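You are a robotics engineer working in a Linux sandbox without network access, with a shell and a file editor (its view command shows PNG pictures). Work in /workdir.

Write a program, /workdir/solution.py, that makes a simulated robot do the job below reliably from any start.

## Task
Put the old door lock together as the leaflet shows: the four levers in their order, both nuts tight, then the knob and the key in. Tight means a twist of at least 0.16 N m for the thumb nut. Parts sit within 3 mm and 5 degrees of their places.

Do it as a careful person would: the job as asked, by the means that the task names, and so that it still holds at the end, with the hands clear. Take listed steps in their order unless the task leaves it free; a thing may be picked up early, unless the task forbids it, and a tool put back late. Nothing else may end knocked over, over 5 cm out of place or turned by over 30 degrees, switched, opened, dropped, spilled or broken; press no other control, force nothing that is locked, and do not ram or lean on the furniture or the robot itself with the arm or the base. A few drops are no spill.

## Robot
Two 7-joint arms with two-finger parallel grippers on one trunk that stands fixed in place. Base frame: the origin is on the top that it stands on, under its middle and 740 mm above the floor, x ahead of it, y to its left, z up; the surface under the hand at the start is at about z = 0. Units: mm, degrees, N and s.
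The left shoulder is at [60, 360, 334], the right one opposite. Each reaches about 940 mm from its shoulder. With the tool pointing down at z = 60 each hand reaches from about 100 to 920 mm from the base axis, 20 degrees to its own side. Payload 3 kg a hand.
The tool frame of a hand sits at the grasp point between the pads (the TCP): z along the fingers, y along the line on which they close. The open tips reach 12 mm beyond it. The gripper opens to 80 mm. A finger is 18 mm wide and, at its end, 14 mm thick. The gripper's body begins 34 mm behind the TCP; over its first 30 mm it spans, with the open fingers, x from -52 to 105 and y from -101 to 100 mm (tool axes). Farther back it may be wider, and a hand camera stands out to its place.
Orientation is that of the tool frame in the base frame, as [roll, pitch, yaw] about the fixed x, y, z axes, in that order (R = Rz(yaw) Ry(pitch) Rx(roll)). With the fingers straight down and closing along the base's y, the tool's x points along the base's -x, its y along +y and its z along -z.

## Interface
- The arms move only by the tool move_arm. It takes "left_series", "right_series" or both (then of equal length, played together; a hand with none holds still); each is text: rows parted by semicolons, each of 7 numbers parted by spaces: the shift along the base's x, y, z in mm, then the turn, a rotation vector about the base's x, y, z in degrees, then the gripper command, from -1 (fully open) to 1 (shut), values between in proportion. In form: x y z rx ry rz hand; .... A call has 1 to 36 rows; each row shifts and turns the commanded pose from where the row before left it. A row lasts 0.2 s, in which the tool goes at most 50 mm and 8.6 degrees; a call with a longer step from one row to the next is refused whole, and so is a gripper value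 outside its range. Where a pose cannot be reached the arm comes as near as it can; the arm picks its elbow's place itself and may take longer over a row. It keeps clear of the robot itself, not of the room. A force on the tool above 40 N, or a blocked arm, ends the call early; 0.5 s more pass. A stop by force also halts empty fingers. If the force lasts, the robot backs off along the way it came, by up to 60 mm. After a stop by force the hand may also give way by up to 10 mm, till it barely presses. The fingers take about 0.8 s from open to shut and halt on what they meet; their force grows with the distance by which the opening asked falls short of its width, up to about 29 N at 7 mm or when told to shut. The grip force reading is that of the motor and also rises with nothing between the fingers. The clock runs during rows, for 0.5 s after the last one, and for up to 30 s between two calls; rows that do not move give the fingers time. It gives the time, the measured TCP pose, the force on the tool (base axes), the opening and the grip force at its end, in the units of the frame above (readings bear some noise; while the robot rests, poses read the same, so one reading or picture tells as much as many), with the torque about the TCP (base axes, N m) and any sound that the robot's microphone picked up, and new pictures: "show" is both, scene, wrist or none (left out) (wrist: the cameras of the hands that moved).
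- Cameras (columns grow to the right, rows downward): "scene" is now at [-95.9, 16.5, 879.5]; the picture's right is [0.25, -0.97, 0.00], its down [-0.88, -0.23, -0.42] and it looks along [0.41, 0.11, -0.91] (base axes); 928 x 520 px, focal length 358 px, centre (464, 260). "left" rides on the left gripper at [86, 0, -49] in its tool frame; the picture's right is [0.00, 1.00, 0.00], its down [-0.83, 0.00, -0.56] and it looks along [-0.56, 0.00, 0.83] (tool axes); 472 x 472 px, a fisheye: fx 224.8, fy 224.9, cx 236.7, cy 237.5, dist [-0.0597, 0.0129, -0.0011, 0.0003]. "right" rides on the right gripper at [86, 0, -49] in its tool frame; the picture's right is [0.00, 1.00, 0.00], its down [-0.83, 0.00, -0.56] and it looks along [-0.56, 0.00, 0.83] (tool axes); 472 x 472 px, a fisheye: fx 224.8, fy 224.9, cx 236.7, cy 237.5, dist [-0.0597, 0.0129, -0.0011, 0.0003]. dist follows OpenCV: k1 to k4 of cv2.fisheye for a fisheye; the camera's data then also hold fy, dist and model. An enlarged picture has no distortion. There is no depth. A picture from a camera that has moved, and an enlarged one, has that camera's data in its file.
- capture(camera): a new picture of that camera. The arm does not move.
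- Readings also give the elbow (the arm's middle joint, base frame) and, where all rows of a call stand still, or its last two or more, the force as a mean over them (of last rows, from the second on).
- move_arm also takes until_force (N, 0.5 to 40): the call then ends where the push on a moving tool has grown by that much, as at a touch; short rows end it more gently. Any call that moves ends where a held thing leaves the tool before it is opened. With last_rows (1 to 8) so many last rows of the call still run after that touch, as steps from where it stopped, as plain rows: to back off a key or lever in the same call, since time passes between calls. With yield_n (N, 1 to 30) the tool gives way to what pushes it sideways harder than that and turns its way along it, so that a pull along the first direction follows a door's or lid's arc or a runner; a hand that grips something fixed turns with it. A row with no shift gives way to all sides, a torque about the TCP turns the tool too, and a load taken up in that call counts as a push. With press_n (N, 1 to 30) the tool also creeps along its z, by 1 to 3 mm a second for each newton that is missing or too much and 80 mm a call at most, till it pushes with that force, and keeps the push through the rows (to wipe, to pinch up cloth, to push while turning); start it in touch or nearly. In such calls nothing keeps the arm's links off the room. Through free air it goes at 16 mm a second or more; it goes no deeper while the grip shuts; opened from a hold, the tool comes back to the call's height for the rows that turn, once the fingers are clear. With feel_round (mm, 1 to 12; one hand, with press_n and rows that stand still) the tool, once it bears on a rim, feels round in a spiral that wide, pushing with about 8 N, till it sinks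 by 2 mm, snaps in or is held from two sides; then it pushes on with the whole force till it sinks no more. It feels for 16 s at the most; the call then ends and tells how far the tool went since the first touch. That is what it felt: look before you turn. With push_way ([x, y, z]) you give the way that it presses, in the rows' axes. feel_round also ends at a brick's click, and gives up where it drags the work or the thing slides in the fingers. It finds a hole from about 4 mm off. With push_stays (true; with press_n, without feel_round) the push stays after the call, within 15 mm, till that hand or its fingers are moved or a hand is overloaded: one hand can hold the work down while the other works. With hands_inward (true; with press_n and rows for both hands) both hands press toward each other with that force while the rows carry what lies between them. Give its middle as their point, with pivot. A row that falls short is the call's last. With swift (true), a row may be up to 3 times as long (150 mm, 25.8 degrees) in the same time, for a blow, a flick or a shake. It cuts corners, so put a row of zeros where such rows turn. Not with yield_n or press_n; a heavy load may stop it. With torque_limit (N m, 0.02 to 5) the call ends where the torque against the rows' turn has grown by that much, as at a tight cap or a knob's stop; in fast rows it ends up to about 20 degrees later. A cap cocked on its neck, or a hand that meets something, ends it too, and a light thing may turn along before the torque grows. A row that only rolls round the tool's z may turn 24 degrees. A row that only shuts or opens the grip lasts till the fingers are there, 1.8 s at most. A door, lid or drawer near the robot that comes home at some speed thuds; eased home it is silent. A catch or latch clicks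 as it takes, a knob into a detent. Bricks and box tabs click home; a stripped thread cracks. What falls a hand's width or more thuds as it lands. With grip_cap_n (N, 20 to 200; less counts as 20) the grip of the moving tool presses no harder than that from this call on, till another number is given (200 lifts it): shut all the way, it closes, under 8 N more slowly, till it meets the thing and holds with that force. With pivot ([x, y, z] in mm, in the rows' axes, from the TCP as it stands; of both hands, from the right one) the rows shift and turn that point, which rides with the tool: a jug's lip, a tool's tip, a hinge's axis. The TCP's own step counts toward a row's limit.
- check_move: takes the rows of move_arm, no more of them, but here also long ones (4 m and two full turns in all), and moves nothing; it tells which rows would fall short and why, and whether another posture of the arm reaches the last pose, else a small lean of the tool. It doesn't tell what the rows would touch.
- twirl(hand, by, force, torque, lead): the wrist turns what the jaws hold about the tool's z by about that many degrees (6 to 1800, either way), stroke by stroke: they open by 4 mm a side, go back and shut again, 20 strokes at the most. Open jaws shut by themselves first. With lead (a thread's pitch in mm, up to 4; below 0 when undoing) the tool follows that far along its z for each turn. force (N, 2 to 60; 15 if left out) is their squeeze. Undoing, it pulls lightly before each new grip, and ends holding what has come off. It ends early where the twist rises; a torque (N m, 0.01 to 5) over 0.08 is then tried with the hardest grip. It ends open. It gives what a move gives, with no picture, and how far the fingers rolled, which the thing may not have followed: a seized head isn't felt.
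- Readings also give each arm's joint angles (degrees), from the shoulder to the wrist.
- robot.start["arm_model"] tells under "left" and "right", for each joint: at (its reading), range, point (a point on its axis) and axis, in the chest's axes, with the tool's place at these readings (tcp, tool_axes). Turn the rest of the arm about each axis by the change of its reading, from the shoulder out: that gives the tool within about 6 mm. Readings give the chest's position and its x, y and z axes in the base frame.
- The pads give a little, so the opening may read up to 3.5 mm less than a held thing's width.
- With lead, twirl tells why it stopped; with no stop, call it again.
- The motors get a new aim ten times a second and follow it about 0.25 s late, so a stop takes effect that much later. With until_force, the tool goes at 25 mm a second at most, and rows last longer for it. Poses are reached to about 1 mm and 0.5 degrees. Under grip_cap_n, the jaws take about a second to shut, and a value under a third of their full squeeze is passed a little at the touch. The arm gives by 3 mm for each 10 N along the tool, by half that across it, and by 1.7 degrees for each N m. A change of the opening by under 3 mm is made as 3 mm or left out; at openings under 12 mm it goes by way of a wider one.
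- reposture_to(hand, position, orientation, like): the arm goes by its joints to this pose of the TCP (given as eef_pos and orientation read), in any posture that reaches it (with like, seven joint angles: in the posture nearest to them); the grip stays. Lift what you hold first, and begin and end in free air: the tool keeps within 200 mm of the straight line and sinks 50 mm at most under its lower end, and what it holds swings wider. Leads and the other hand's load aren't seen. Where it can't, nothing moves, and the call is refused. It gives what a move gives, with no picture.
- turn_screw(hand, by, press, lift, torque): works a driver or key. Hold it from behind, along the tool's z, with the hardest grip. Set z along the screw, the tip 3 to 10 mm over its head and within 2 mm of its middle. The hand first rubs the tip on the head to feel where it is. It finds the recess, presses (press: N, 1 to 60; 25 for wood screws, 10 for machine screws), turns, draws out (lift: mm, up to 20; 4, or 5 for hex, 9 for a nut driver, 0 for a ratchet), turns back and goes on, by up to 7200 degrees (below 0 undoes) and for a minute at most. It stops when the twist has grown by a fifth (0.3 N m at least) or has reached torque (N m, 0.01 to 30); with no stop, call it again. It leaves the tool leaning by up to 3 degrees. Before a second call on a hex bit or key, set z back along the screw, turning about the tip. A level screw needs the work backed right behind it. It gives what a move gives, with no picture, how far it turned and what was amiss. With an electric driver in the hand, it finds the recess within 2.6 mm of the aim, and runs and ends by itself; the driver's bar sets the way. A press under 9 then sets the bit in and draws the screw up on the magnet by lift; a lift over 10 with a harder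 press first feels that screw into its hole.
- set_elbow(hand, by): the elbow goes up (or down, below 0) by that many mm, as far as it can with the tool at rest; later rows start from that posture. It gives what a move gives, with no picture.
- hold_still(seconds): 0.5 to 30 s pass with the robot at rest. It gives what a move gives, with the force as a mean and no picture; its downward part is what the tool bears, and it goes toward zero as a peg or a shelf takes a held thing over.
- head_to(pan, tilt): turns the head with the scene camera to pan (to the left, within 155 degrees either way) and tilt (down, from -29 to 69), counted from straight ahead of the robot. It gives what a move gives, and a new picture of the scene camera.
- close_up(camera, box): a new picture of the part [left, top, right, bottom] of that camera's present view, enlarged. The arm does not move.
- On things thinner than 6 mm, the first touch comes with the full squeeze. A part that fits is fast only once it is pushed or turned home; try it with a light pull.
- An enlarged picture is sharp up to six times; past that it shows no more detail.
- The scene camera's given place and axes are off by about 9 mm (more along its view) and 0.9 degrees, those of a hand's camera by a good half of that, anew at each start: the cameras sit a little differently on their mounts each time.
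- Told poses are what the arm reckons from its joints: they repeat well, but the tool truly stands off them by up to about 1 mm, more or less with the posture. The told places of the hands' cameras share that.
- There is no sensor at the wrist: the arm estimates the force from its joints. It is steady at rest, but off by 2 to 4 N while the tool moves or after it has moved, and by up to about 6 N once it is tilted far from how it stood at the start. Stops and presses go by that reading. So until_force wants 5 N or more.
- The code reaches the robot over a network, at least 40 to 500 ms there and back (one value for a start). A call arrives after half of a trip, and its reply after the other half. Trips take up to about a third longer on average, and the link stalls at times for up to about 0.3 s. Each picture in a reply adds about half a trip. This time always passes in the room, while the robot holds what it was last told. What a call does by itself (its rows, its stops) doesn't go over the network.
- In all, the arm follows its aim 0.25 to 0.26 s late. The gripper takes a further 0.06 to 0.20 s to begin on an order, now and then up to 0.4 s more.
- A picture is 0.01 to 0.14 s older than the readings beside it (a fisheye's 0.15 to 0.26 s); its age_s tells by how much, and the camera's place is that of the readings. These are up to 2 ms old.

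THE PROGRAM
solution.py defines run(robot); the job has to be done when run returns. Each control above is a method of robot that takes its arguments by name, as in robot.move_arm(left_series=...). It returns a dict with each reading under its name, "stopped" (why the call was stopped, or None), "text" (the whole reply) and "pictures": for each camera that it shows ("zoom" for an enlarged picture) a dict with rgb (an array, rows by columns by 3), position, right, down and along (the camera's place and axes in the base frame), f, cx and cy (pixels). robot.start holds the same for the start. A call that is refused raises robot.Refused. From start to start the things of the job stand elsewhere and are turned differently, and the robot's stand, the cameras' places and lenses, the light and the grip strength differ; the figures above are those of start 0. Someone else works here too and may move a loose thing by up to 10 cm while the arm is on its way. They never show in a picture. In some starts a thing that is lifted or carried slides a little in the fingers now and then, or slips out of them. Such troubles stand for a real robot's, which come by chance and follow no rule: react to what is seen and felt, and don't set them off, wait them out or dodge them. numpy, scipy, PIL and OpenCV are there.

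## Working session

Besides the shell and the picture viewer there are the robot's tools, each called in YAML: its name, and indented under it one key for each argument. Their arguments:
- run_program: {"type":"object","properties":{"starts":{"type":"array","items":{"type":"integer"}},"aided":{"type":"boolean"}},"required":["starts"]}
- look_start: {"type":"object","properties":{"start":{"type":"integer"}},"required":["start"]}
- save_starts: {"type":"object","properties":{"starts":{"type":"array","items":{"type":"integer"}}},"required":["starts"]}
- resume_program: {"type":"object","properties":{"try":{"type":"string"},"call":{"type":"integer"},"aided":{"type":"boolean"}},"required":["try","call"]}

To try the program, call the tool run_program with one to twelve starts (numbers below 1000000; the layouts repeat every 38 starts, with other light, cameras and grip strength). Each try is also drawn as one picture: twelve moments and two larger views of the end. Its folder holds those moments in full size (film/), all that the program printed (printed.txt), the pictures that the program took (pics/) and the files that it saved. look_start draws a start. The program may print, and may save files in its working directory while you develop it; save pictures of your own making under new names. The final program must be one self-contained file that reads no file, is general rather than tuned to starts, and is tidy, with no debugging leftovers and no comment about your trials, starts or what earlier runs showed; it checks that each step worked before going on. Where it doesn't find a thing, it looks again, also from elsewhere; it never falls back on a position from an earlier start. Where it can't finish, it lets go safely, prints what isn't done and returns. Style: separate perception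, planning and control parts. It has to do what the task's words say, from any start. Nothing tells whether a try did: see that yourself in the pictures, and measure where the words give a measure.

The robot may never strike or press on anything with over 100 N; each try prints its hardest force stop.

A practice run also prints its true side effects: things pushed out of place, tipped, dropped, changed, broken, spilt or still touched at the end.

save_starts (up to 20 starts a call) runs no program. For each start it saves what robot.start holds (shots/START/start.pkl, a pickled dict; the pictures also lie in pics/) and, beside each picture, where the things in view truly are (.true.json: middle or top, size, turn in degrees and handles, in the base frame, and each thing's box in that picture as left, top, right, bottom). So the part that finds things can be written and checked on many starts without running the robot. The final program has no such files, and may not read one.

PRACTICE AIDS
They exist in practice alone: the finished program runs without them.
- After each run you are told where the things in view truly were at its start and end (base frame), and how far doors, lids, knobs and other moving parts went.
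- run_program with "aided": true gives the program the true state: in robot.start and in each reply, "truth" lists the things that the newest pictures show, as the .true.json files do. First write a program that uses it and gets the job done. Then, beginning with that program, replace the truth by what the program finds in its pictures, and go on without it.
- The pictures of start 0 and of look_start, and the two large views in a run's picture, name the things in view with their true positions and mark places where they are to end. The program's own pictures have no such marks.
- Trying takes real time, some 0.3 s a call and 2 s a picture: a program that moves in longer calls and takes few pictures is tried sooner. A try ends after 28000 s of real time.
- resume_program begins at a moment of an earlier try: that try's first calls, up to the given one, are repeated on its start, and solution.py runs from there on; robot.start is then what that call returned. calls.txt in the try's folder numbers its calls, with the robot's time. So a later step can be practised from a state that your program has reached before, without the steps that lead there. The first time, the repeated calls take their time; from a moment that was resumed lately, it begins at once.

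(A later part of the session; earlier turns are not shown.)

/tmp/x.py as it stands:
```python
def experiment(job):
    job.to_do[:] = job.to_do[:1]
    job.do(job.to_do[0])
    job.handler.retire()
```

```bash
cd /workdir && wc -l src/* && cat src/g_job.py
```

```text
   132 src/a_head.py
   140 src/b_geo.py
   329 src/c_parts.py
   209 src/d2_scene.py
   535 src/d_see.py
   586 src/e_plan.py
   127 src/f_ctl.py
   714 src/g_job.py
  2772 total
class Lookout:
    """Brings the hands and their cameras about and keeps the scene up to date."""
    STATIONS = ((300, 570, 450), (320, 170, 450)), ((480, 650, 430), (470, 370, 480), (180, 90, 420))

    def __init__(self, body, scene, planner):
        self.body, self.scene, self.planner = body, scene, planner

    def travel(self, hand, tool, posture):
        """Brings a hand to a pose in free air, in about that posture."""
        if other_hand(hand) not in self.body.loads:
            self.park(other_hand(hand))
        with self.planner.attempt(hand, tool):
            (posture,), (reached,) = self.body.arms[hand].solve(tool[None], posture)
            if not reached:
                raise NoWay(f'the {hand} arm does not reach there')
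            self._follow_route(hand, tool, posture)

    def park(self, hand):
        """Brings a hand out of the way, if it can get there."""
        tool, posture = self.planner.parks[hand]
        if norm(self.body.tool(hand)[:3, 3] - tool[:3, 3]) > 10:
            with contextlib.suppress(NoWay):
                self._follow_route(hand, tool, posture)

    def _follow_route(self, hand, tool, posture):
        for stop in self.planner.route(hand, posture)[:-1]:
            self.body.swing(hand, self.body.arms[hand].chain(stop)[0][0], stop)
        self.body.swing(hand, tool, posture)

    def survey(self, stations):
        """Views of the table from stations (x, how far aside, z), with each hand on its own side."""
        views = []
        for hand, station in itertools.product(HANDS, stations):
            self.travel(hand, *self.planner.station(hand, *station))
            x, y = station[0], self.body.tool(hand)[1, 3]
            views.append(self.body.look(hand, raised(rectangle(x - 380, x + 400, y - 500, y + 500), 0), 0))
            for x0, y0 in itertools.product((x - 350, x + 10), (y - 400, y - 20)):
                views.append(self.body.look(hand, raised(rectangle(x0, x0 + 400, y0, y0 + 420), 0), 0))
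        return views

    def views_of(self, point, reach, distance, slants, earlier=(), **options):
        """Views of all within reach of a point, each from another side."""
        views = []
        for slant in slants:
            for far in (distance, distance, distance + 70, distance + 140):
                with contextlib.suppress(NoWay):
                    hand, tool, posture = self.planner.viewpoint(point, far, [*earlier, *views], slant, **options)
                    self.travel(hand, tool, posture)
                    views.append(self.body.look(hand, point, reach))
                    break
        return views

    def view_of_pads(self, hand):
        self.body.set_opening(hand, 0)
        view = self.body.look(hand, carry(self.body.tool(hand), SHUT_PADS.corners), 12)
        self.body.set_opening(hand, FULL_OPENING)
        return view

    def explore(self):
        """Finds the table, the leaflet and the case, corrects the cameras, and looks for all the rest."""
        scene, views = self.scene, []
        for hand in HANDS:
            self.body.rise(hand, max(420 - self.body.tool(hand)[2, 3], 0))
        for stations in self.STATIONS:
            if scene['leaflet'].pose is None or scene['case'].pose is None:
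                views += self.survey(stations)
                scene.table = table_extent(views, [scene['robot']])
                log('table', scene.table)  #dev
                if self.discover(scene['leaflet'], views, scene.table):
                    scene.end_table_behind_leaflet()
                    self.discover(scene['case'], views, scene.table)
        if scene['case'].pose is None:
            raise Trouble('the leaflet or the lock case is not found')
        scene.calibrate([view for hand in HANDS for view in self.views_of(
            scene['case'].middle, 105, 250, (10, 35, 35, 35, 25), hands=[hand], turned=True)],
            [self.view_of_pads(hand) for hand in HANDS])
        mark('calibrated')  #dev
        for thing in [scene['leaflet']] + scene.missing():
            self.discover(thing, views, scene.table)
        mark('explored')  #dev

    def discover(self, thing, views, area, any_way_up=False):
        """Searches the views for a thing and looks closely at the likely places; tells whether it is found."""
        tried = []
        for found in self.scene.candidates(thing, views, area, any_way_up):
            for score, pose in sorted(found, key=lambda item: -item[0])[:3]:
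                middle = carry(pose, thing.shape.middle)
                log('candidate', thing.name, score, pose)  #dev
                if score > LIKELY and all(norm(middle - place) > 25 for place in tried):
                    tried.append(middle)
                    self.scene.put(thing, pose)
                    if not thing.kind.loose or self.inspect(thing):
                        return True
        thing.pose = None
        return False

    def inspect(self, thing):
        """Looks closely at a thing from two sides; tells whether it is there."""
        reach = thing.shape.radius + 18
        views = self.views_of(thing.middle, reach, max(220, 2 * reach), (20, 30))
        thing.inspected = bool(views) and self.scene.refine(thing, views) > SEEN
        return thing.inspected

    def locate(self, thing):
        """Makes sure where a thing is: near its last place, or anywhere; tells whether it is found."""
        if thing.pose is not None:
            if thing.inspected or (thing.corners[:, 2].min() < 45 and self.inspect(thing)):
                return True
            place, thing.pose = thing.middle * [1, 1, 0], None
            if self.discover(thing, self.views_of(place, 170, 330, (10, 25)), area_round(place, 190), True):
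                return True
        return any(self.discover(thing, self.survey(stations), self.scene.table) for stations in self.STATIONS)

    def reconsider(self, thing):
        """Looks over the whole table again for a thing away from the lock, which may have been mistaken."""
        believed = thing.pose
        if believed is not None and norm(thing.middle - self.scene['case'].middle) > 100:
            thing.pose = None
            if not self.discover(thing, self.survey(self.STATIONS[0]), self.scene.table):
                thing.pose = believed

    def confirm(self, hand, thing):
        """Checks from where a hand is that a thing has not moved by much, and notes just where it is."""
        view = self.body.look(hand, thing.corners, 10)
        if other_hand(hand) in self.body.loads:
            return self.confirm_offered(view, other_hand(hand))
        height, tilt = (0.02, 0.02) if thing.kind.rested(thing.pose) is not thing.pose else (0.5, 1.0)
        pose = self.scene.track(thing, [view], shift(*thing.middle), (3, 3, height, tilt, tilt, 4),
                                ((4, 4, 0, 0, 0, 5), 0.8))
        thing.inspected = pose is not None and np.max(norm(carry(pose, thing.shape.corners) - thing.corners)) < 6
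        if thing.inspected:
            thing.pose = pose
        return thing.inspected

    def confirm_offered(self, view, giver):
        """Notes where a thing is that one hand holds out, as the other one sees it; tells whether it shows."""
        thing = self.body.loads[giver][0]
        own = self.body.look(giver, thing.corners, 8)
        own.blinds, view.blinds = (own.blinds + view.blinds,) * 2
        self.regard(giver, [own, view])
        pose = self.scene.track(thing, [view], shift(*thing.middle), (1.5, 1.5, 1.5, 1.5, 1.5, 1.5),
                                ((2, 2, 2, 0, 0, 0), 0.6), ((5, 5, 5, 4, 4, 4), 1.4))
        if pose is not None:
            thing.pose = pose
            self.body.bear(giver, thing)
        return pose is not None

    def regard(self, hand, views=()):
        """Measures how a held thing sits in the fingers. Views of the key on edge do not tell that."""
        thing = self.body.loads[hand][0]
        eyes = [view.eye for view in views] or [(self.body.tool(hand) @ self.body.cameras[hand].mount)[:3, 3]]
        if thing is self.scene['key'] and np.abs(unit(eyes - thing.middle) @ thing.pose[:3, 1]).max() < 0.25:
            return
        views = views or [self.body.look(hand, thing.corners, 8)]
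        pose = self.scene.track(thing, views, self.body.tool(hand), (2, 0.5, 2, 1, 6, 2), ((2, 0, 2, 0, 5, 3), 0.6),
                                ((8, 0, 8, 0, 20, 10), 1.6), ((16, 0, 16, 0, 70, 0), 4.0))
        thing.pose = self.scene.right_way_round(thing, thing.pose if pose is None else pose, views)
        self.body.bear(hand, thing)

    def side_views(self, hand):
        """The other hand's view of a key or knob that is held over the lock, whose lower end the holding
        hand sees badly. It is placed so that it shows the lock where the holding hand sees it."""
        thing, tool = self.body.loads[hand][0], self.body.tool(hand)
        views = self.views_of(carry(thing.pose, 5 * Z), 75, 260, [55], hands=[other_hand(hand)],
                              along=thing.pose[:3, 1] if thing is self.scene['key'] else None)
        for view in views:
            view.blinds.append((gripper_shape(round(self.body.opening(hand))), tool))
            view.tool = inverse(self.scene.lock_offset([view])) @ view.tool
        return views

    def sight_lock(self, views):
        """Measures where the lock is as a hand sees it in the posture that it has now; tells whether it shows."""
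        offset = self.scene.lock_offset(views)
        self.scene.put(self.scene['case'], offset @ self.scene['case'].pose)
        return not np.array_equal(offset, np.eye(4))

    def sight_lock_past(self, hold):
        """The same from beside the lock, for a hand whose load would hide it from above."""
        for tool in self.planner.lookouts_past(hold):
            self.travel(hold.hand, tool, hold.posture)
            if self.sight_lock([self.body.look(hold.hand, self.scene['case'].corners, 6)]):
                break

    def cover_is_propped(self):
        """Whether the follower has come out of the cover's hole, so that it holds the cover up."""
        views = self.views_of(carry(self.scene['cover'].pose, [*KNOB_WAY, 0]), 70, 220, [0])
        return bool(views) and self.sight_lock(views) and self.scene.follower_is_askew(views)

    def place_is_free(self, hand, thing, pose):
        """Whether bare wood shows where a held thing is to be laid."""
        spots = carry(pose, thinned(thing.shape.cloud, 60))[:, None] * [1, 1, 0] + lattice((-15, 15), (-15, 15), [0])
        spots = spots.reshape(-1, 3)
        view = self.body.look(hand, spots, 10)
        spots = spots[view.shows(spots, [thing])]
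        odd = spots[view.look_up(view.colours['wood'], view.project(spots)[0]) < 0.2]
        log('place', len(odd), len(spots))  #dev
        if len(odd) > 0.08 * len(spots):
            self.scene.cluttered = np.concatenate([self.scene.cluttered, odd])
        return len(odd) <= 0.08 * len(spots)


class Handler:
    """Takes things, hands them over, lays them down and lets go of them."""

    def __init__(self, lookout):
        self.lookout, self.body, self.scene, self.planner = lookout, lookout.body, lookout.scene, lookout.planner

    def approach(self, thing, hold, opening):
        """Brings the open fingers round a hold, looking at the thing twice on the way in."""
        hand = hold.hand
        self.lookout.travel(hand, thing.pose @ hold.grip @ shift(z=-STANDOFF), hold.posture)
        self.body.set_opening(hand, opening)
        for gap in (22, 0):
            with self.planner.attempt(hand, self.body.tool(hand)):
                if not self.lookout.confirm(hand, thing):
                    raise Trouble(f'the {thing.name} is no longer where it was')
            goal = thing.pose @ hold.grip @ shift(z=-gap)
            if not gap:
                self.body.settle(hand, goal @ shift(z=-20), np.zeros(3), 0.5)
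            touched = self.body.feel_to(hand, goal, 4.5 if gap else 2.5)
            log('approach', gap, touched, step_between(goal, self.body.tool(hand)))  #dev
            with self.planner.attempt(hand, goal):
                if norm(self.body.tool(hand)[:3, 3] - goal[:3, 3]) > 2.5:
                    raise Trouble(f'the fingers do not get to the {thing.name}')
        if not touched and is_shallow(thing, hold):
            self.body.feel_to(hand, shift(z=-2.5) @ goal, 0.8, 5)
            log('deeper', step_between(goal, self.body.tool(hand)))  #dev
        thing.inspected = False

    def take(self, thing, hold, spare):
        """Grips a thing by a hold."""
        hand, opening = hold.hand, np.clip(hold.width + 2 * spare, 12, FULL_OPENING)
        self.approach(thing, hold, opening)
        self.body.set_opening(hand, 0)
        log('gap', self.body.opening(hand), hold.width)  #dev
        with self.planner.attempt(hand, self.body.tool(hand)):
            if not max(hold.width - 4.5, 0.8) < self.body.opening(hand) < hold.width + 2:
                self.body.set_opening(hand, opening)
                raise Trouble(f'the fingers did not close on the {thing.name} as they should')
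        for neighbour in self.scene.neighbours(thing, 4):
            neighbour.inspected = False
        thing.pose = self.body.tool(hand) @ inverse(hold.grip)
        self.body.bear(hand, thing)

    def draw_up_wall(self, lever, hold):
        """Rights a fallen lever against the case's wall with one finger, and draws it up till both have it."""
        hand, case, body = hold.hand, self.scene['case'].pose, self.body
        self.approach(lever, hold, hold.width + 2 * SEAT_SPARE)
        over_rim = case[2, 3] + RIM + FINGER_TIP + 3
        body.commands[hand] = 1.0
        for by in (0, 3, 3, 3, 3, 3):  #dev
            body.glide(hand, shift(z=by + 0.01) @ body.tool(hand), 0.6 if by else 0.002)  #dev
            log('wall', inverse(case) @ body.tool(hand), body.opening(hand), body.state[hand + '_contact_force'])  #dev
            body.look(hand, lever.corners, 10)  #dev
        body.glide(hand, shift(z=over_rim - body.tool(hand)[2, 3]) @ body.tool(hand), 0.7)
        if not 0.8 < body.opening(hand) < LEVER_PLATE + 2:
            raise Trouble(f'the {lever.name} does not come up the wall')
        fallen, tool = inverse(case) @ lever.pose, inverse(case) @ body.tool(hand)
        lever.pose = (case @ shift(fallen[0, 3], tool[1, 3], tool[2, 3] - FINGER_TIP - 6)
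                      @ yaw(180 * (fallen[0, 0] < 0)) @ roll(90) @ shift(z=-LEVER_PLATE / 2))
        body.bear(hand, lever)

    def centre(self, hold, spare):
        """Narrows the fingers round a hold without gripping, which nudges what is between them to their middle."""
        hand, tool = hold.hand, hold.pose @ hold.grip
        self.lookout.travel(hand, tool @ shift(z=-STANDOFF), hold.posture)
        self.body.set_opening(hand, hold.width + 2 * spare)
< truncated lines 277-419 >
...                self.reopen()
                if self.to_do[0].name == 'cover':
                    self.review(('black lever', 'follower'))
                self.do(self.to_do[0])
                self.to_do.pop(0)
        except Exception as trouble:
            log('STOPPED', trouble, '' if isinstance(trouble, Trouble) else __import__('traceback').format_exc())  #dev
            print(f'Stopped, because {trouble}. Not done: {", ".join(step.name for step in self.to_do)}.')
        self.handler.retire()

    def do(self, step):
        self.persist(self.advance, step)
        self.scene.lock.append(self.scene[step.name])

    def reopen(self):
        """Takes off the cover and what came after it."""
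        while self.to_do[0].name != 'cover':
            self.to_do.insert(0, STEPS[-len(self.to_do) - 1])
            self.scene.lock.remove(self.scene[self.to_do[0].name])
            self.persist(self.take_off, self.to_do[0])

    def persist(self, action, step):
        """Repeats an action for a step till it tells that it is done, also where something goes wrong."""
        thing, reason = self.scene[step.name], 'it could not be gripped as needed'
        for count in range(1, 25):
            try:
                if self.body.loads:
                    raise Trouble('what a hand holds cannot be laid down')
                if count % 5 == 0:
                    self.lookout.reconsider(thing)
                self.find(thing)
                if action(step):
                    return
            except Lost:
                raise
            except Exception as trouble:
                log('TROUBLE', trouble, '' if isinstance(trouble, Trouble) else __import__('traceback').format_exc())  #dev
                reason, thing.inspected = trouble, False
                self.handler.recover()
        raise Trouble(f'the {thing.name} does not come to its place ({reason})')

    def advance(self, step):
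        """Does the next thing that a step needs; tells whether its part then sits in its place."""
        thing = self.scene[step.name]
        if 'nut' in step.name and self.lies_within(step, 7, 8):
            self.screw_down(step, hand := self.grip_in_lock(thing))
            self.body.rise(hand, 45)
        elif self.lies_within(step, 6, 8) and self.check(step):
            return True
        else:
            hand = self.move(thing, step)
        if hand is None:
            return False
        if step.name == 'key':
            return self.straighten(step)
        return self.check(step, hand) and (step.name != 'latch' or self.slide_home(step))

    def take_off(self, step):
        """Does the next thing that the undoing of a step needs; tells whether its part is off the lock."""
        thing = self.scene[step.name]
        if not self.lies_within(step, 20, 30):
            return True
        if 'nut' in step.name:
            self.unscrew(thing, self.grip_in_lock(thing))
            self.handler.recover()
        else:
            self.move(thing)
        return False

    def review(self, names):
        """Looks again at parts that later ones may have nudged, and puts them right if need be."""
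        for step in STEPS:
            if step.name in names and not self.check(step):
                self.scene.lock.remove(self.scene[step.name])
                self.do(step)

    def find(self, thing):
        """Locates a thing; if it does not show, things that lie on others are laid aside first."""
        while not self.lookout.locate(thing):
            on_top = [other for other in self.scene.others(*self.scene.lock)
                      if other.name in ('dead bolt', 'latch', 'cover') and other.corners[:, 2].max() > 26]
            if not on_top:
                raise Lost(f'the {thing.name} is not found')
            self.find(on_top[0])
            self.move(on_top[0])

    def seats(self, step):
        """The poses in which a part counts as in its place."""
        return self.scene[step.base].pose @ step.seat @ self.scene[step.name].kind.twins

    def seat(self, step):
        """The one of these poses that is turned most nearly as the part is."""
        seats = self.seats(step)
        return seats[turn_between(seats, self.scene[step.name].pose).argmin()]

    def lies_within(self, step, distance, angle):
        """Whether a part is thought to be that near to its seat."""
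        thing, seat = self.scene[step.name], self.seat(step)
        miss = step_between(seat @ shift(*thing.shape.middle), thing.pose @ shift(*thing.shape.middle))
        log('sits?', step.name, miss)  #dev
        return norm(miss[:3]) < distance and norm(miss[3:5] if 'nut' in step.name else miss[3:]) < angle

    def move(self, thing, step=None):
        """Takes a thing and brings it to its seat, or else a step nearer to it; with no step it is laid aside.
        Gives the hand, if it let go of the thing at its seat."""
        seats = shift(z=step.drop) @ self.seats(step) if step else None
        slant = 4 if 'nut' in thing.name else 20 if thing.name == 'knob' else 50
        hand = self.pick_up(thing, seats, slant)
        if hand is None:
            return None
        self.handler.lift(hand)
        for _ in range(4):
            plan = self.planner.plan(thing, [self.handler.hold(hand)], seats, slant + 3, least=-1)
            log('then', plan.where, plan.hold.grip, plan.hold.pose)  #dev
            if plan.where == 'seat':
                if self.insert(step, plan.hold):
                    return hand
            elif plan.where == 'hand':
                self.handler.hand_over(plan.hold, plan.then)
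                hand = plan.then.hand
            elif self.handler.lay_down(plan.hold):
                return None
        raise Trouble(f'there is no place for the {thing.name}')

    def pick_up(self, thing, seats, slant):
        """Grips a thing as suits its way to the seats and gives the hand; or only makes it easier to get at."""
        if hold := self.planner.wall_hold(thing):
            self.handler.draw_up_wall(thing, hold)
            return hold.hand
        takes, spare = self.planner.takes(thing)
        in_the_way = self.scene.burdens(thing) or ([] if takes or seats is None else self.planner.blockers(thing))
        if in_the_way:
            log('in the way', in_the_way[0].name)  #dev
            self.find(in_the_way[0])
            self.move(in_the_way[0])
        elif not takes:
            self.handler.push(thing, self.planner.push(thing))
        else:
            plan = self.planner.plan(thing, takes, seats, slant)
            hold = plan.hold.before
            log('plan', thing.name, plan.where, hold.hand, hold.grip, hold.cost, plan.hold.cost, hold.posture, plan.hold.posture)  #dev
            self.handler.take(thing, hold, spare)
            return hold.hand
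        return None

    def pictures(self, step, hand):
        """A view of a part and the whole lock, and a close one of where they meet."""
        thing, focus = self.scene[step.name], np.array(step.focus, float)
        meeting = np.concatenate([carry(thing.pose, focus), carry(shift(z=step.entry) @ self.seat(step), focus[:1])])
        return [self.body.look(hand, np.concatenate([thing.corners, self.scene['case'].corners]), 4),
                self.body.look(hand, meeting, 16)]

    def aim(self, step, hand):
        """The tool pose that brings a held part to its seat, by what the hand's camera sees now."""
        views = self.pictures(step, hand)
        if step.name != 'cover':
            self.lookout.sight_lock(views)
        self.lookout.regard(hand, views + (self.lookout.side_views(hand) if step.name in ('knob', 'key') else []))
        thing, grip = self.body.loads[hand]
        seat = self.seat(step)
        if 'nut' in step.name:
            seat = seat @ yaw(heading(inverse(seat) @ thing.pose))
        return seat @ grip

    def insert(self, step, hold):
        """Lowers a held part into its seat and lets go; tells whether it did, or found it held otherwise."""
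        hand, thing, body = hold.hand, self.scene[step.name], self.body
        if step.name == 'cover':
            self.lookout.sight_lock_past(hold)
        self.lookout.travel(hand, shift(z=STANDOFF) @ hold.pose @ hold.grip, hold.posture)
        goal = self.aim(step, hand)
        if turn_between(goal, body.tool(hand)) > body.SMALL_TURN - 3:
            return False
        body.feel_to(hand, shift(z=step.entry + 9) @ goal)
        for _ in range(5):
            goal = self.aim(step, hand)
            point = carry(inverse(body.loads[hand][1]), np.array(step.focus[0], float))
            log('aim', step_between(body.tool(hand), goal), 'grip', body.loads[hand][1])  #dev
            body.settle(hand, shift(z=step.entry + 2.5) @ goal, point, 0.3)
            log('settled', step_between(body.tool(hand), goal))  #dev
            mark('hover ' + step.name)  #dev
            if self.press_home(step, hand, goal):
                break
            body.rise(hand, goal[2, 3] + step.entry + 9 - body.tool(hand)[2, 3])
        else:
            raise Trouble(f'the {thing.name} does not go in')
        if step.name == 'knob':
            self.turn_square(hand)
        if 'nut' in step.name:
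            self.screw_down(step, hand)
        else:
            self.handler.release(hand, SEAT_SPARE)
        thing.pose = self.seat(step)
        body.rise(hand, 45)
        return True

    def press_home(self, step, hand, goal):
        """Feels the held part down to its seat; tells whether it got there."""
        def is_home():
            return self.body.tool(hand)[2, 3] - goal[2, 3] < step.home

        self.body.feel_to(hand, shift(z=step.drop - 0.8) @ goal, 1.5)
        log('press', step_between(goal, self.body.tool(hand)), self.body.state[hand + '_contact_force'])  #dev
        if not is_home():
            self.body.feel_round(hand, 3, 8)
            log('felt', step_between(goal, self.body.tool(hand)), self.body.state[hand + '_contact_force'])  #dev
        return is_home()

    def turn_square(self, hand):
        """Turns the seated knob till the follower, which goes with it, stands square to the case."""
        follower, square = self.scene['follower'], self.scene.square_follower
        angle, tool = (heading(inverse(square) @ follower.pose) + 90) % 180 - 90, self.body.tool(hand)
        for turn in (angle / 2, angle + np.clip(angle, -SPINDLE_PLAY, SPINDLE_PLAY), angle) if abs(angle) > 1 else ():
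            self.body.feel_to(hand, square @ yaw(-turn) @ inverse(square) @ tool)
        follower.pose = square

    def grip_in_lock(self, thing, spare=TABLE_SPARE, slant=10):
        """Grips a part where it sits; gives the hand."""
        holds = self.planner.holds(thing, thing.pose[None], self.planner.offers(thing), spare, slant=slant)[0]
        if not holds:
            raise Trouble(f'there is no way to grip the {thing.name}')
        self.handler.take(thing, holds[0], spare)
        return holds[0].hand

    def slide_home(self, step):
        """Moves the latch, which is free to slide, well to the middle of its place; tells whether it sits."""
        latch = self.scene[step.name]
        for _ in range(2):
            seat = self.seat(step)
            miss = (inverse(seat) @ latch.pose)[0, 3]
            log('latch miss', miss)  #dev
            if abs(miss) < 1.0:
                break
            latch.pose = seat @ shift(miss)
            hand = self.grip_in_lock(latch, SEAT_SPARE, 35)
            self.body.settle(hand, shift(*-miss * seat[:3, 0]) @ self.body.tool(hand), np.zeros(3), 0.3)
            self.handler.release(hand, SEAT_SPARE)
            self.body.rise(hand, 45)
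            if not self.check(step, hand):
                return False
        return True

    def unscrew(self, nut, hand):
        """Turns a nut up its stud; if it comes off, it stays in the hand."""
        height = self.body.tool(hand)[2, 3]
        for _ in range(3):
            self.body.twirl(hand, -1440, 0.6, -THREAD_PITCH)
            if self.body.opening(hand) < nut.kind.sites[0].width + 2:
                self.body.set_opening(hand, 0)
                nut.pose = shift(z=self.body.tool(hand)[2, 3] - height) @ nut.pose
                self.body.bear(hand, nut)
                self.handler.lift(hand)
                break

    def screw_down(self, step, hand):
        """Turns a nut down its stud till it is tight; where the fingers slide on it, a lesser twist has to show."""
        for by, torque in ((720, 0.25),) * 5 + ((90, 0.21), (90, 0.18)):
            if self.body.twirl(hand, by, torque, THREAD_PITCH):
                return
            deep = shift(*carry(self.seat(step), (FINGER_TIP + 4) * Z)) @ yaw(heading(self.body.tool(hand))) @ roll(180)
            self.body.feel_to(hand, deep, 2)
        raise Trouble(f'the {step.name} does not get tight')

    def straighten(self, step):
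        """Stands the key upright if it leans in the keyhole, by centring its ring both ways; tells whether it sits."""
        key = self.scene[step.name]
        for leeway in (1.7, 1.9, 2.1, 2.4, 2.4):
            if self.check(step) and self.lies_within(step, leeway, 4):
                return True
            key.pose = self.seat(step)
            for across in (Y, X):
                offers = [offer for offer in self.planner.offers(key)
                          if offer.grip[2, 3] > 60 and abs(offer.grip[:3, 1] @ across) > 0.9]
                for hold in self.planner.holds(key, key.pose[None], offers, 11, slant=20)[0][:1]:
                    self.handler.centre(hold, 11)
        return self.check(step)

    def is_seated(self, step, hand):
        """Whether a hand's camera shows a part in its place."""
        thing, believed = self.scene[step.name], self.scene[step.name].pose
        views = self.pictures(step, hand)
        if thing is not self.scene['cover']:
            self.lookout.sight_lock(views)
        seat = thing.pose = self.seat(step)
        pose = self.scene.track(thing, views, shift(*seat[:3, 3] + 8 * Z), (1.5, 1.5, 1.5, 3, 3, 3),
                                ((2, 2, 3, 0, 0, 3), 0.8), ((2, 2, 0, 4, 4, 0), 0.8), ((2, 2, 0, 9, 9, 0), 1.5))
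        thing.pose = believed if pose is None else pose
        return pose is not None and self.lies_within(step, 2.4, 4)

    def check(self, step, hand=None):
        """Whether a part sits in its place, seen by the hand that brought it or else from other sides."""
        thing, views = self.scene[step.name], []
        along = self.seat(step)[:3, 1] if step.name == 'key' else None
        if hand and along is None and self.is_seated(step, hand):
            return True
        for slant in (20, 30) if along is None else (50, 40):
            views += self.lookout.views_of(thing.middle, 60, 230, [slant], views, along=along)
            if views and self.is_seated(step, views[-1].camera.hand):
                return True
        thing.inspected = False
        return False


def run(robot):
    Job(robot).run()
```

```bash
cd /workdir && sed -n 272,422p src/g_job.py
```

```text
        self.body.glide(hand, tool @ shift(z=-STANDOFF), 15)

    def push(self, thing, push):
        """Pushes a thing along the table with the finger tips."""
        hand = push.hand
        log('PUSH', thing.name, push.tool, push.way)  #dev
        self.lookout.travel(hand, push.tool @ shift(z=-STANDOFF), push.posture)
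        self.body.set_opening(hand, 0)
        with self.planner.attempt(hand, push.tool):
            if not self.lookout.confirm(hand, thing):
                raise Trouble(f'the {thing.name} is no longer where it was')
            self.body.feel_to(hand, push.tool)
            if norm(self.body.tool(hand)[:3, 3] - push.tool[:3, 3]) > 2.5:
                raise Trouble(f'the fingers do not get behind the {thing.name}')
        self.body.feel_to(hand, shift(*push.way) @ push.tool, force=10)
        thing.pose = shift(*self.body.tool(hand)[:2, 3] - push.tool[:2, 3]) @ thing.pose
        thing.inspected, thing.fallen = False, True
        self.body.glide(hand, shift(*-5 * unit(push.way)) @ self.body.tool(hand))
        self.body.glide(hand, self.body.tool(hand) @ shift(z=-STANDOFF), 15)
        self.body.set_opening(hand, 30)

    def lift(self, hand):
        thing = self.body.loads[hand][0]
        self.draw_back(hand, np.clip(self.scene.ceiling - thing.corners[:, 2].min(), 30, STANDOFF))
        self.lookout.regard(hand)

    def draw_back(self, hand, height):
        self.body.glide(hand, shift(*self.planner.way_up(hand, height)) @ self.body.tool(hand), 15)

    def hold(self, hand):
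        """The hold that a hand has now."""
        return Hold(hand, self.body.loads[hand][1], self.body.opening(hand) + 1, 0.0)

    def release(self, hand, spare):
        thing = self.body.loads.pop(hand)[0]
        self.body.set_opening(hand, np.clip(self.body.opening(hand) + 1 + 2 * spare, 12, FULL_OPENING))
        return thing

    def hand_over(self, give, take):
        thing = self.body.loads[give.hand][0]
        self.lookout.travel(give.hand, give.pose @ give.grip, give.posture)
        self.lookout.regard(give.hand)
        self.take(thing, take, TABLE_SPARE)
        self.release(give.hand, 2 * TABLE_SPARE)
        self.body.glide(give.hand, self.body.tool(give.hand) @ shift(z=-STANDOFF), 15)
        self.lookout.park(give.hand)
        self.lookout.regard(take.hand)

    def lay_down(self, hold):
        """Lays a held thing down; tells whether it did, or found the place taken or the thing held otherwise."""
        hand, thing = hold.hand, self.body.loads[hold.hand][0]
        self.lookout.travel(hand, shift(z=STANDOFF) @ hold.pose @ hold.grip, hold.posture)
        if not self.lookout.place_is_free(hand, thing, hold.pose):
            return False
        self.lookout.regard(hand)
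        goal = shift(z=3) @ hold.pose @ self.body.loads[hand][1]
        if turn_between(goal, self.body.tool(hand)) > self.body.SMALL_TURN - 3:
            return False
        self.body.feel_to(hand, shift(z=max(-bulk_height(goal), 0)) @ goal)
        self.set_down(hand, np.clip(bulk_height(self.body.tool(hand)) + 1, 1, 11))
        return True

    def set_down(self, hand, depth):
        """Lowers a held thing till it touches something, lets go and draws back."""
        self.body.feel_to(hand, shift(z=-depth) @ self.body.tool(hand), 1.5, 5)
        log('set down', self.body.loads[hand][0].pose)  #dev
        self.release(hand, TABLE_SPARE).inspected = False
        self.body.rise(hand, STANDOFF)

    def recover(self):
        """Frees the hands after something went wrong: what they hold is laid down, and they draw back."""
        for hand in HANDS:
            with contextlib.suppress(Trouble):
                if hand not in self.body.loads and self.body.commands[hand] == 1:
                    self.body.set_opening(hand, max(self.body.gaps.get(hand, 0) + 4, 12))
                if self.body.tool(hand)[2, 3] < 110:
                    self.draw_back(hand, min(120 - self.body.tool(hand)[2, 3], STANDOFF))
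                elif len(self.body.loads) == 1 and hand not in self.body.loads:
                    self.body.glide(hand, self.body.tool(hand) @ shift(z=-30))
        for _, hand in itertools.product(range(3), HANDS):
            if hand in self.body.loads:
                with contextlib.suppress(Trouble):
                    self.lay_down(self.planner.plan(self.body.loads[hand][0], [self.hold(hand)], least=-2).hold)

    def retire(self):
        """Leaves the hands empty and clear; what cannot be laid down is let go as low as there is room."""
        self.recover()
        for hand in list(self.body.loads):
            with contextlib.suppress(Trouble):
                self.set_down(hand, self.planner.room_below(hand) + 8)
        for hand in HANDS * 2:
            with contextlib.suppress(Trouble):
                self.lookout.park(hand)


# ---------------------------------------------------------------------------------------------
# The job
# ---------------------------------------------------------------------------------------------

# A step of the leaflet. seat: the part's pose on its base; entry: how high over the seat it first meets the lock;
# drop: how high over the seat it is let go; home: under which height it can no longer rest on anything else;
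# focus: its points that have to meet the lock, the main one first.
Step = namedtuple('Step', 'name base seat entry drop home focus')

STEPS = (
    Step('dead bolt', 'case', shift(-38, PIVOT[1], FLOOR), 18, 0, 4, [(38, 0, 0), (-40, 0, 0)]),
    *(Step(f'{material} lever', 'case', shift(-19, PIVOT[1], FLOOR + BOLT_PLATE + k * LEVER_PLATE),
           14.4 - k * LEVER_PLATE, max(5.8 - k * LEVER_PLATE, 3), max(9 - k * LEVER_PLATE, 4.8),
           [(19, 0, 0), (-20, 0, 0)])
      for k, (material, *_) in enumerate(LEVERS)),
    Step('follower', 'case', shift(*KNOB_WAY, FLOOR), 3.4, 0, 1.7, [(0, 0, 0), (0, 15, 10), (0, -15, 10)]),
    Step('latch', 'case', shift(-16.1, LATCH_WAY, FLOOR), 18, 0, 3, [(-20, 0, 0), (-60, 0, 0), (60, 0, 0)]),
    Step('cover', 'case', shift(z=RIM), STUD_TOP - RIM, 0, 1.6, [(0, 0, 0), *raised(np.array(STUDS), 0)]),
    *(Step(f'{which} nut', 'case', shift(*stud, COVER_TOP), STUD_TOP - COVER_TOP, 4.3, 7.3, [(0, 0, 0), (0, 0, 15)])
      for which, stud in zip(('first', 'second'), STUDS)),
    Step('knob', 'follower', shift(z=5.5), 14.8, 0, 7, [(0, 0, 0), (0, 0, 20)]),
    Step('key', 'cover', shift(*KEY_WAY, FLOOR - RIM), 21, 1.8, 3.6, [(0, 0, 0), (-12, 0, 19), (0, 0, 66)]),
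)


class Job:
    def __init__(self, robot):
        self.body = Body(robot)
        self.scene = Scene([arm.shoulder for arm in self.body.arms.values()])
        self.planner = Planner(self.body, self.scene)
        self.lookout = Lookout(self.body, self.scene, self.planner)
        self.handler = Handler(self.lookout)
        self.to_do = list(STEPS)
        watch(self)  #dev

    def run(self):
        try:
            self.lookout.explore()
            reopenings = 2
            while self.to_do:
                mark(self.to_do[0].name)  #dev
                if self.to_do[0].name.endswith(('nut', 'knob')) and reopenings and self.lookout.cover_is_propped():
                    reopenings -= 1
                    self.reopen()
                if self.to_do[0].name == 'cover':
                    self.review(('black lever', 'follower'))
                self.do(self.to_do[0])
                self.to_do.pop(0)
        except Exception as trouble:
            log('STOPPED', trouble, '' if isinstance(trouble, Trouble) else __import__('traceback').format_exc())  #dev
            print(f'Stopped, because {trouble}. Not done: {", ".join(step.name for step in self.to_do)}.')
        self.handler.retire()

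    def do(self, step):
        self.persist(self.advance, step)
        self.scene.lock.append(self.scene[step.name])
```

```bash
cd /workdir && cat src/f_ctl.py && cat resume.py build.py && tail -5 runs/053_start43/calls.txt
```

```text
# ---------------------------------------------------------------------------------------------
# Control
# ---------------------------------------------------------------------------------------------

class Slip(Trouble):
    def __init__(self, thing):
        super().__init__(f'the {thing.name} slipped out of the fingers')
        thing.inspected, thing.fallen = False, True


class Body:
    """The robot: its readings, moves, grippers and hand cameras."""
    TOUCH, SMALL_TURN = 6.0, 15.0

    def __init__(self, robot):
        self.robot, self.state = robot, robot.start
        chest = posed(self.state['chest position'], self.state['chest axes'])
        self.arms = {hand: Arm(self.state['arm_model'][hand], chest) for hand in HANDS}
        self.cameras = {hand: Camera(hand, self.state['pictures'][hand], self.tool(hand)) for hand in HANDS}
        self.commands = dict.fromkeys(HANDS, -1.0)
        self.loads, self.gaps = {}, {}

    def tool(self, hand):
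        pose = shift(*self.state[f'{hand}_eef_pos'])
        pose[:3, :3] = Rotation.from_euler('xyz', self.state[f'{hand}_orientation'], degrees=True).as_matrix()
        return pose

    def posture(self, hand):
        return np.array(self.state[f'{hand}_joint angles'], float)

    def opening(self, hand):
        return float(self.state[f'{hand}_finger_gap'])

    def call(self, control, **arguments):
        """Calls one of the robot's controls and keeps its readings."""
        try:
            reply = getattr(self.robot, control)(**arguments)
        except self.robot.Refused as refusal:
            raise NoWay(f'{control} was refused: {refusal}') from None
        self.state = {**self.state, **reply}
        for hand, (thing, grip) in list(self.loads.items()):
            thing.pose = self.tool(hand) @ inverse(grip)
            if self.opening(hand) < max(min(self.gaps[hand] - 2.5, 0.75 * self.gaps[hand]), 0.5):
                del self.loads[hand]
                raise Slip(thing)
        return reply

    def bear(self, hand, thing):
        """Notes that a thing, as it is now, rides with a hand."""
        self.loads[hand] = thing, inverse(thing.pose) @ self.tool(hand)
        self.gaps[hand] = self.opening(hand)

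    def rows(self, hand, steps, **options):
        """Plays rows of shift and turn; tells why they were stopped, if they were."""
        text = ';'.join(' '.join(f'{value:.3f}' for value in (*step, self.commands[hand])) for step in steps)
        return self.call('move_arm', **{f'{hand}_series': text}, **options)['stopped']

    def glide(self, hand, goal, pace=30.0, **options):
        """Moves the tool straight to a pose, by `pace` mm a row; tells why it was stopped, if it was."""
        step = step_between(self.tool(hand), goal)
        if norm(step[3:]) > self.SMALL_TURN:
            raise NoWay(f'the {hand} hand would have to turn too far so near to things')
        count = int(np.clip(np.ceil(max(norm(step[:3]), 2 * norm(step[3:])) / pace), 1, 36))
        return self.rows(hand, [step / count] * count, **options)

    def feel_to(self, hand, goal, pace=4.5, force=TOUCH):
        """Moves slowly to a pose; tells whether something was touched on the way. As the force reading
        wavers, a touch far from the goal counts only if it is felt again at the same place."""
        for _ in range(4):
            start = self.tool(hand)[:3, 3]
            touched = bool(self.glide(hand, goal, pace, until_force=force))
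            here = self.tool(hand)[:3, 3]
            if not touched or norm(here - goal[:3, 3]) < 2.5 or norm(here - start) < 1.5:
                break
        return touched

    def feel_round(self, hand, width, force):
        """Searches in a spiral for the hole or pin that a held thing bears beside, and pushes it home."""
        self.rows(hand, [np.zeros(6)] * 3, press_n=force, feel_round=width, push_way=[0, 0, -1])

    def rise(self, hand, by):
        self.glide(hand, shift(z=by) @ self.tool(hand), 15)

    def settle(self, hand, goal, point, tolerance):
        """Corrects the tool till a point that rides with it is within the tolerance of where it should be."""
        for _ in range(6):
            tool = self.tool(hand)
            miss = carry(goal, point) - carry(tool, point)
            if norm(miss * [1, 1, 0.4]) < tolerance and turn_between(tool, goal) < 0.7:
                break
            if turn_between(tool, goal) >= 0.7:
                self.glide(hand, goal, 3)
            else:
                self.glide(hand, shift(*miss) @ tool, 3)

    def swing(self, hand, tool, posture):
        """Moves an arm by its joints; where the robot refuses that, the tool goes the same way in rows."""
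        try:
            stopped = self.call('reposture_to', hand=hand, position=tool[:3, 3].tolist(), orientation=angles_of(tool),
                                like=posture.tolist())['stopped']
        except NoWay:
            way = [self.tool(hand), *self.arms[hand].chain(np.linspace(self.posture(hand), posture, 31)[1:-1])[0], tool]
            stopped = self.rows(hand, [step_between(*pair) for pair in zip(way, way[1:])])
        if stopped or norm(self.tool(hand)[:3, 3] - tool[:3, 3]) > 8:
            raise NoWay(f'the {hand} arm did not get through')

    def set_opening(self, hand, opening):
        command = float(np.clip(1 - 2 * opening / FULL_OPENING, -1, 1))
        if command != self.commands[hand]:
            self.commands[hand] = command
            self.rows(hand, [np.zeros(6)])

    def twirl(self, hand, by, torque, lead):
        """Turns what is between the fingers; tells whether the twist rose to the torque. The fingers end open."""
        self.loads.pop(hand, None)
        stopped = self.call('twirl', hand=hand, by=by, torque=torque, lead=lead, force=25)['stopped']
        self.commands[hand] = 1 - 2 * self.opening(hand) / FULL_OPENING
        log('twirl', by, torque, stopped, self.state.get('fingers rolled'), self.tool(hand))  #dev
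        return 'torque' in (stopped or '')

    def look(self, hand, points, margin):
        """An enlarged picture of some points."""
        camera, tool = self.cameras[hand], self.tool(hand)
        reply = self.call('close_up', camera=hand, box=camera.box(tool, np.atleast_2d(points), margin))
        return View(reply['pictures']['zoom'], camera, tool, self.opening(hand))


# resume.py RUN CALL [extra.py]: builds a dev solution that goes on from the state saved at that call
import sys,glob,pickle,base64,os,subprocess
run=glob.glob('runs/'+sys.argv[1]+'*')[0]; f=sorted(glob.glob(run+'/state_%03d_*'%int(sys.argv[2])))[0]
st=pickle.load(open(f,'rb')); start=pickle.load(open(run+'/start.pkl','rb'))
for p in start['pictures'].values(): p.pop('rgb',None)
def plain(o):
    import numpy as np
    if isinstance(o,np.ndarray): return {'__a':o.tolist()}
    if isinstance(o,np.generic): return o.item()
    if isinstance(o,dict): return {k:plain(v) for k,v in o.items()}
    if isinstance(o,(list,tuple)): return [plain(v) for v in o]
    return o
open('/tmp/res_extra.py','w').write('\n_SAVED = %r\n'%base64.b64encode(pickle.dumps(plain((st,start)))).decode())
subprocess.run(['python3','build.py','/tmp/res_extra.py']+sys.argv[3:]); print(run,f)
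import sys,re
from dv import source
s=source()
if len(sys.argv)>1 and sys.argv[1]=='final':
    s=''.join(l for l in s.splitlines(True) if not l.rstrip().endswith('#dev'))
else:
    s+=open('devtail.py').read()
    for extra in sys.argv[1:]: s+=open(extra).read()
compile(s,'solution.py','exec'); open('solution.py','w').write(s); print(len(s.splitlines()),'lines')
452 1526.3 s close_up
453 1529.9 s reposture_to
454 1530.0 s close_up
455 1562.2 s reposture_to
456 1565.1 s reposture_to
```

```bash
cd /workdir && cat devtail.py | head -90; python3 resume.py 053_start43 456 /tmp/x.py
```

```text
# ---- development only ----
import os as _os, pickle as _pickle, time as _time, warnings as _w
_w.filterwarnings('ignore', 'Gimbal')
np.set_printoptions(suppress=True, linewidth=220, precision=2)
_D = {'calls': 0, 'views': 0, 't0': _time.time()}
def _f(a):
    if isinstance(a, np.ndarray) and a.shape == (4, 4):
        e = Rotation.from_matrix(a[:3, :3]).as_euler('xyz', degrees=True)
        return '<%.1f %.1f %.1f | %.1f %.1f %.1f>' % (*a[:3, 3], *e)
    if isinstance(a, (float, np.floating)): return '%.2f' % a
    return str(a)
def log(*a):
    with open('log.txt', 'a') as f: f.write('[%d v%d %ds] ' % (_D['calls'], _D['views'], _time.time() - _D['t0']) + ' '.join(map(_f, a)) + '\n')
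def watch(job):
    body, scene = job.body, job.scene
    _D.update(body=body, scene=scene, job=job); _os.makedirs('v', exist_ok=True)
    _pickle.dump({k: v for k, v in body.robot.start.items() if k != 'truth'}, open('start.pkl', 'wb'))
def snapshot():
    b, s = _D['body'], _D['scene']
    return dict(poses={n: t.pose for n, t in s.things.items()}, corr={h: c.correction for h, c in b.cameras.items()}, lock=[t.name for t in s.lock],
                loads={h: (t.name, g) for h, (t, g) in b.loads.items()}, commands=dict(b.commands), calls=_D['calls'], gaps=dict(b.gaps),
                table=s.table, inspected={n: t.inspected for n, t in s.things.items()}, fallen=[n for n, t in s.things.items() if t.fallen], to_do=[t.name for t in _D['job'].to_do],
                state={k: v for k, v in b.state.items() if k not in ('pictures', 'truth', 'arm_model')})
def mark(name):
    _pickle.dump(snapshot(), open('state_%03d_%s.pkl' % (_D['calls'], name.replace(' ', '_')), 'wb')); import resource; log('=====', name, '(%d MB)' % (resource.getrusage(0).ru_maxrss / 1000))
_call = Body.call
def _logged_call(self, control, **arguments):
    if control != 'close_up' and _D.get('pending'):
        for k in _D.pop('pending'): _pickle.dump(snapshot(), open('v/%03d.after' % k, 'wb'))
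    _D['calls'] += 1
    try: reply = _call(self, control, **arguments)
    except Slip as e: log('SLIP', e, self.state['stopped']); raise
    except Trouble as e: log('REFUSED', e, str(arguments)[:400], self.state['left_joint angles'], self.state['right_joint angles']); _D['calls'] -= 1; raise
    if reply.get('stopped'): log('stopped', control, reply['stopped'])
    with open('replies.txt', 'a') as f: f.write('#%d %s %s\n%s\n' % (_D['calls'], control, str(arguments)[:300], reply['text'][:2500].split('truth')[0]))
    if control == 'close_up':
        p = dict(reply['pictures']['zoom']); cv2.imwrite('v/%03d.png' % _D['views'], np.asarray(p.pop('rgb'))[..., ::-1])
        h = arguments['camera']
        _pickle.dump(dict(pic=p, hand=h, tool=self.tool(h), opening=self.opening(h), before=snapshot(), truth=reply.get('truth')), open('v/%03d.pkl' % _D['views'], 'wb'))
        _D.setdefault('pending', []).append(_D['views']); _D['views'] += 1
    return reply
Body.call = _logged_call
_run = run
def _unplain(o):
    if isinstance(o, dict): return np.array(o['__a']) if '__a' in o else {k: _unplain(v) for k, v in o.items()}
    return [_unplain(v) for v in o] if isinstance(o, list) else o
def _resumed(robot):
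    import base64
    st, start = _unplain(_pickle.loads(base64.b64decode(_SAVED)))
    class R:
        def __getattr__(self, k): return start if k == 'start' else getattr(robot, k)
    job = Job(R()); b, s = job.body, job.scene
    b.state = {**b.state, **st['state'], **robot.start}
    for n, p in st['poses'].items(): s[n].pose = p; s[n].inspected = st['inspected'][n]; s[n].fallen = n in st.get('fallen', ())
    for h, c in st['corr'].items(): b.cameras[h].correction = c
    s.lock = [s[n] for n in st['lock']]; s.table = st['table']
    b.loads = {h: (s[n], g) for h, (n, g) in st['loads'].items()}; b.commands = st['commands']; b.gaps = st['gaps']
    job.to_do = [t for t in STEPS if t.name in st['to_do']]; _D['calls'] = st['calls']
    job.lookout.explore = lambda: None
    return job
def run(robot):
    try:
        if '_SAVED' in globals(): globals().get('experiment', Job.run)(_resumed(robot))
        else: _run(robot)
    except Exception:
        import traceback; log(traceback.format_exc()); print(traceback.format_exc()[-700:])
    mark('end')
2849 lines
runs/053_start43 runs/053_start43/state_456_end.pkl
```

resume_program:
  try: "runs/053_start43"
  call: 456
  aided: true

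```text
start 43: the program ran to its end; ended at 2939 s after 442 calls; force stops 0; side effects: none; picture: runs/054_start43/film.png
truly, at the start (base frame, mm): dead bolt middle [375.0, 358.0, 8.0], turned 95.0 degrees; brass lock lever middle [268.0, 452.0, 16.0], turned -17.0 degrees; steel lock lever middle [239.0, 356.0, 16.0], turned -17.0 degrees; copper lock lever middle [283.0, 499.0, 16.0], turned -17.0 degrees; black lock lever middle [253.0, 404.0, 16.0], turned -17.0 degrees; latch bolt middle [254.0, 415.0, 24.0], turned -117.0 degrees; brass follower middle [424.0, 248.0, 11.0], turned -145.0 degrees; lock cover middle [173.0, -172.0, 9.0], turned -27.0 degrees; white door knob middle [388.0, -118.0, 16.0], turned 86.0 degrees; iron door key middle [333.0, -255.0, 43.0], turned -105.0 degrees; thumb nut middle [37.0, -224.0, 8.0], turned 3.0 degrees; thumb nut middle [166.0, -18.0, 8.0], turned -165.0 degrees; leaflet middle [544.0, -54.0, 133.0], turned -79.0 degrees; lock case middle [300.0, 50.0, 30.0], turned -90.0 degrees
truly, at the end (base frame, mm): dead bolt middle [276.0, 88.0, 31.0], turned -90.0 degrees; brass lock lever middle [276.0, 68.0, 27.0], turned -91.0 degrees; steel lock lever middle [276.0, 68.0, 30.0], turned -89.0 degrees; copper lock lever middle [276.0, 68.0, 32.0], turned -89.0 degrees; black lock lever middle [259.0, 79.0, 32.0], turned -86.0 degrees; latch bolt middle [499.0, 558.0, 6.0], turned -133.0 degrees; brass follower middle [424.0, 248.0, 11.0], turned -145.0 degrees; lock cover middle [173.0, -172.0, 9.0], turned -27.0 degrees; white door knob middle [388.0, -118.0, 16.0], turned 86.0 degrees; iron door key middle [333.0, -255.0, 43.0], turned -105.0 degrees; thumb nut middle [37.0, -224.0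, 8.0], turned 3.0 degrees; thumb nut middle [166.0, -18.0, 8.0], turned -165.0 degrees; lock case middle [299.0, 49.0, 36.0], turned -90.0 degrees; knob block middle [345.0, -208.0, 13.0], turned -105.0 degrees; leaflet middle [544.0, -54.0, 133.0], turned -79.0 degrees; lock parts board middle [248.0, 379.0, 8.0], turned -107.0 degrees
Traceback (most recent call last):
  File "solution.py", line 2839, in run
    if '_SAVED' in globals(): globals().get('experiment', Job.run)(_resumed(robot))
                              ~~~~~~~~~~~~~~~~~~~~~~~~~~~~~~~~~~~~^^^^^^^^^^^^^^^^^
  File "solution.py", line 2848, in experiment
    job.do(job.to_do[0])
    ~~~~~~^^^^^^^^^^^^^^
  File "solution.py", line 2481, in do
    self.persist(self.advance, step)
    ~~~~~~~~~~~~^^^^^^^^^^^^^^^^^^^^
  File "solution.py", line 2509, in persist
    raise Trouble(f'the {thing.name} does not come to its place ({reason})')
<run_path>.Trouble: the black lever does not come to its place (the fingers do not get to the black lever)
```

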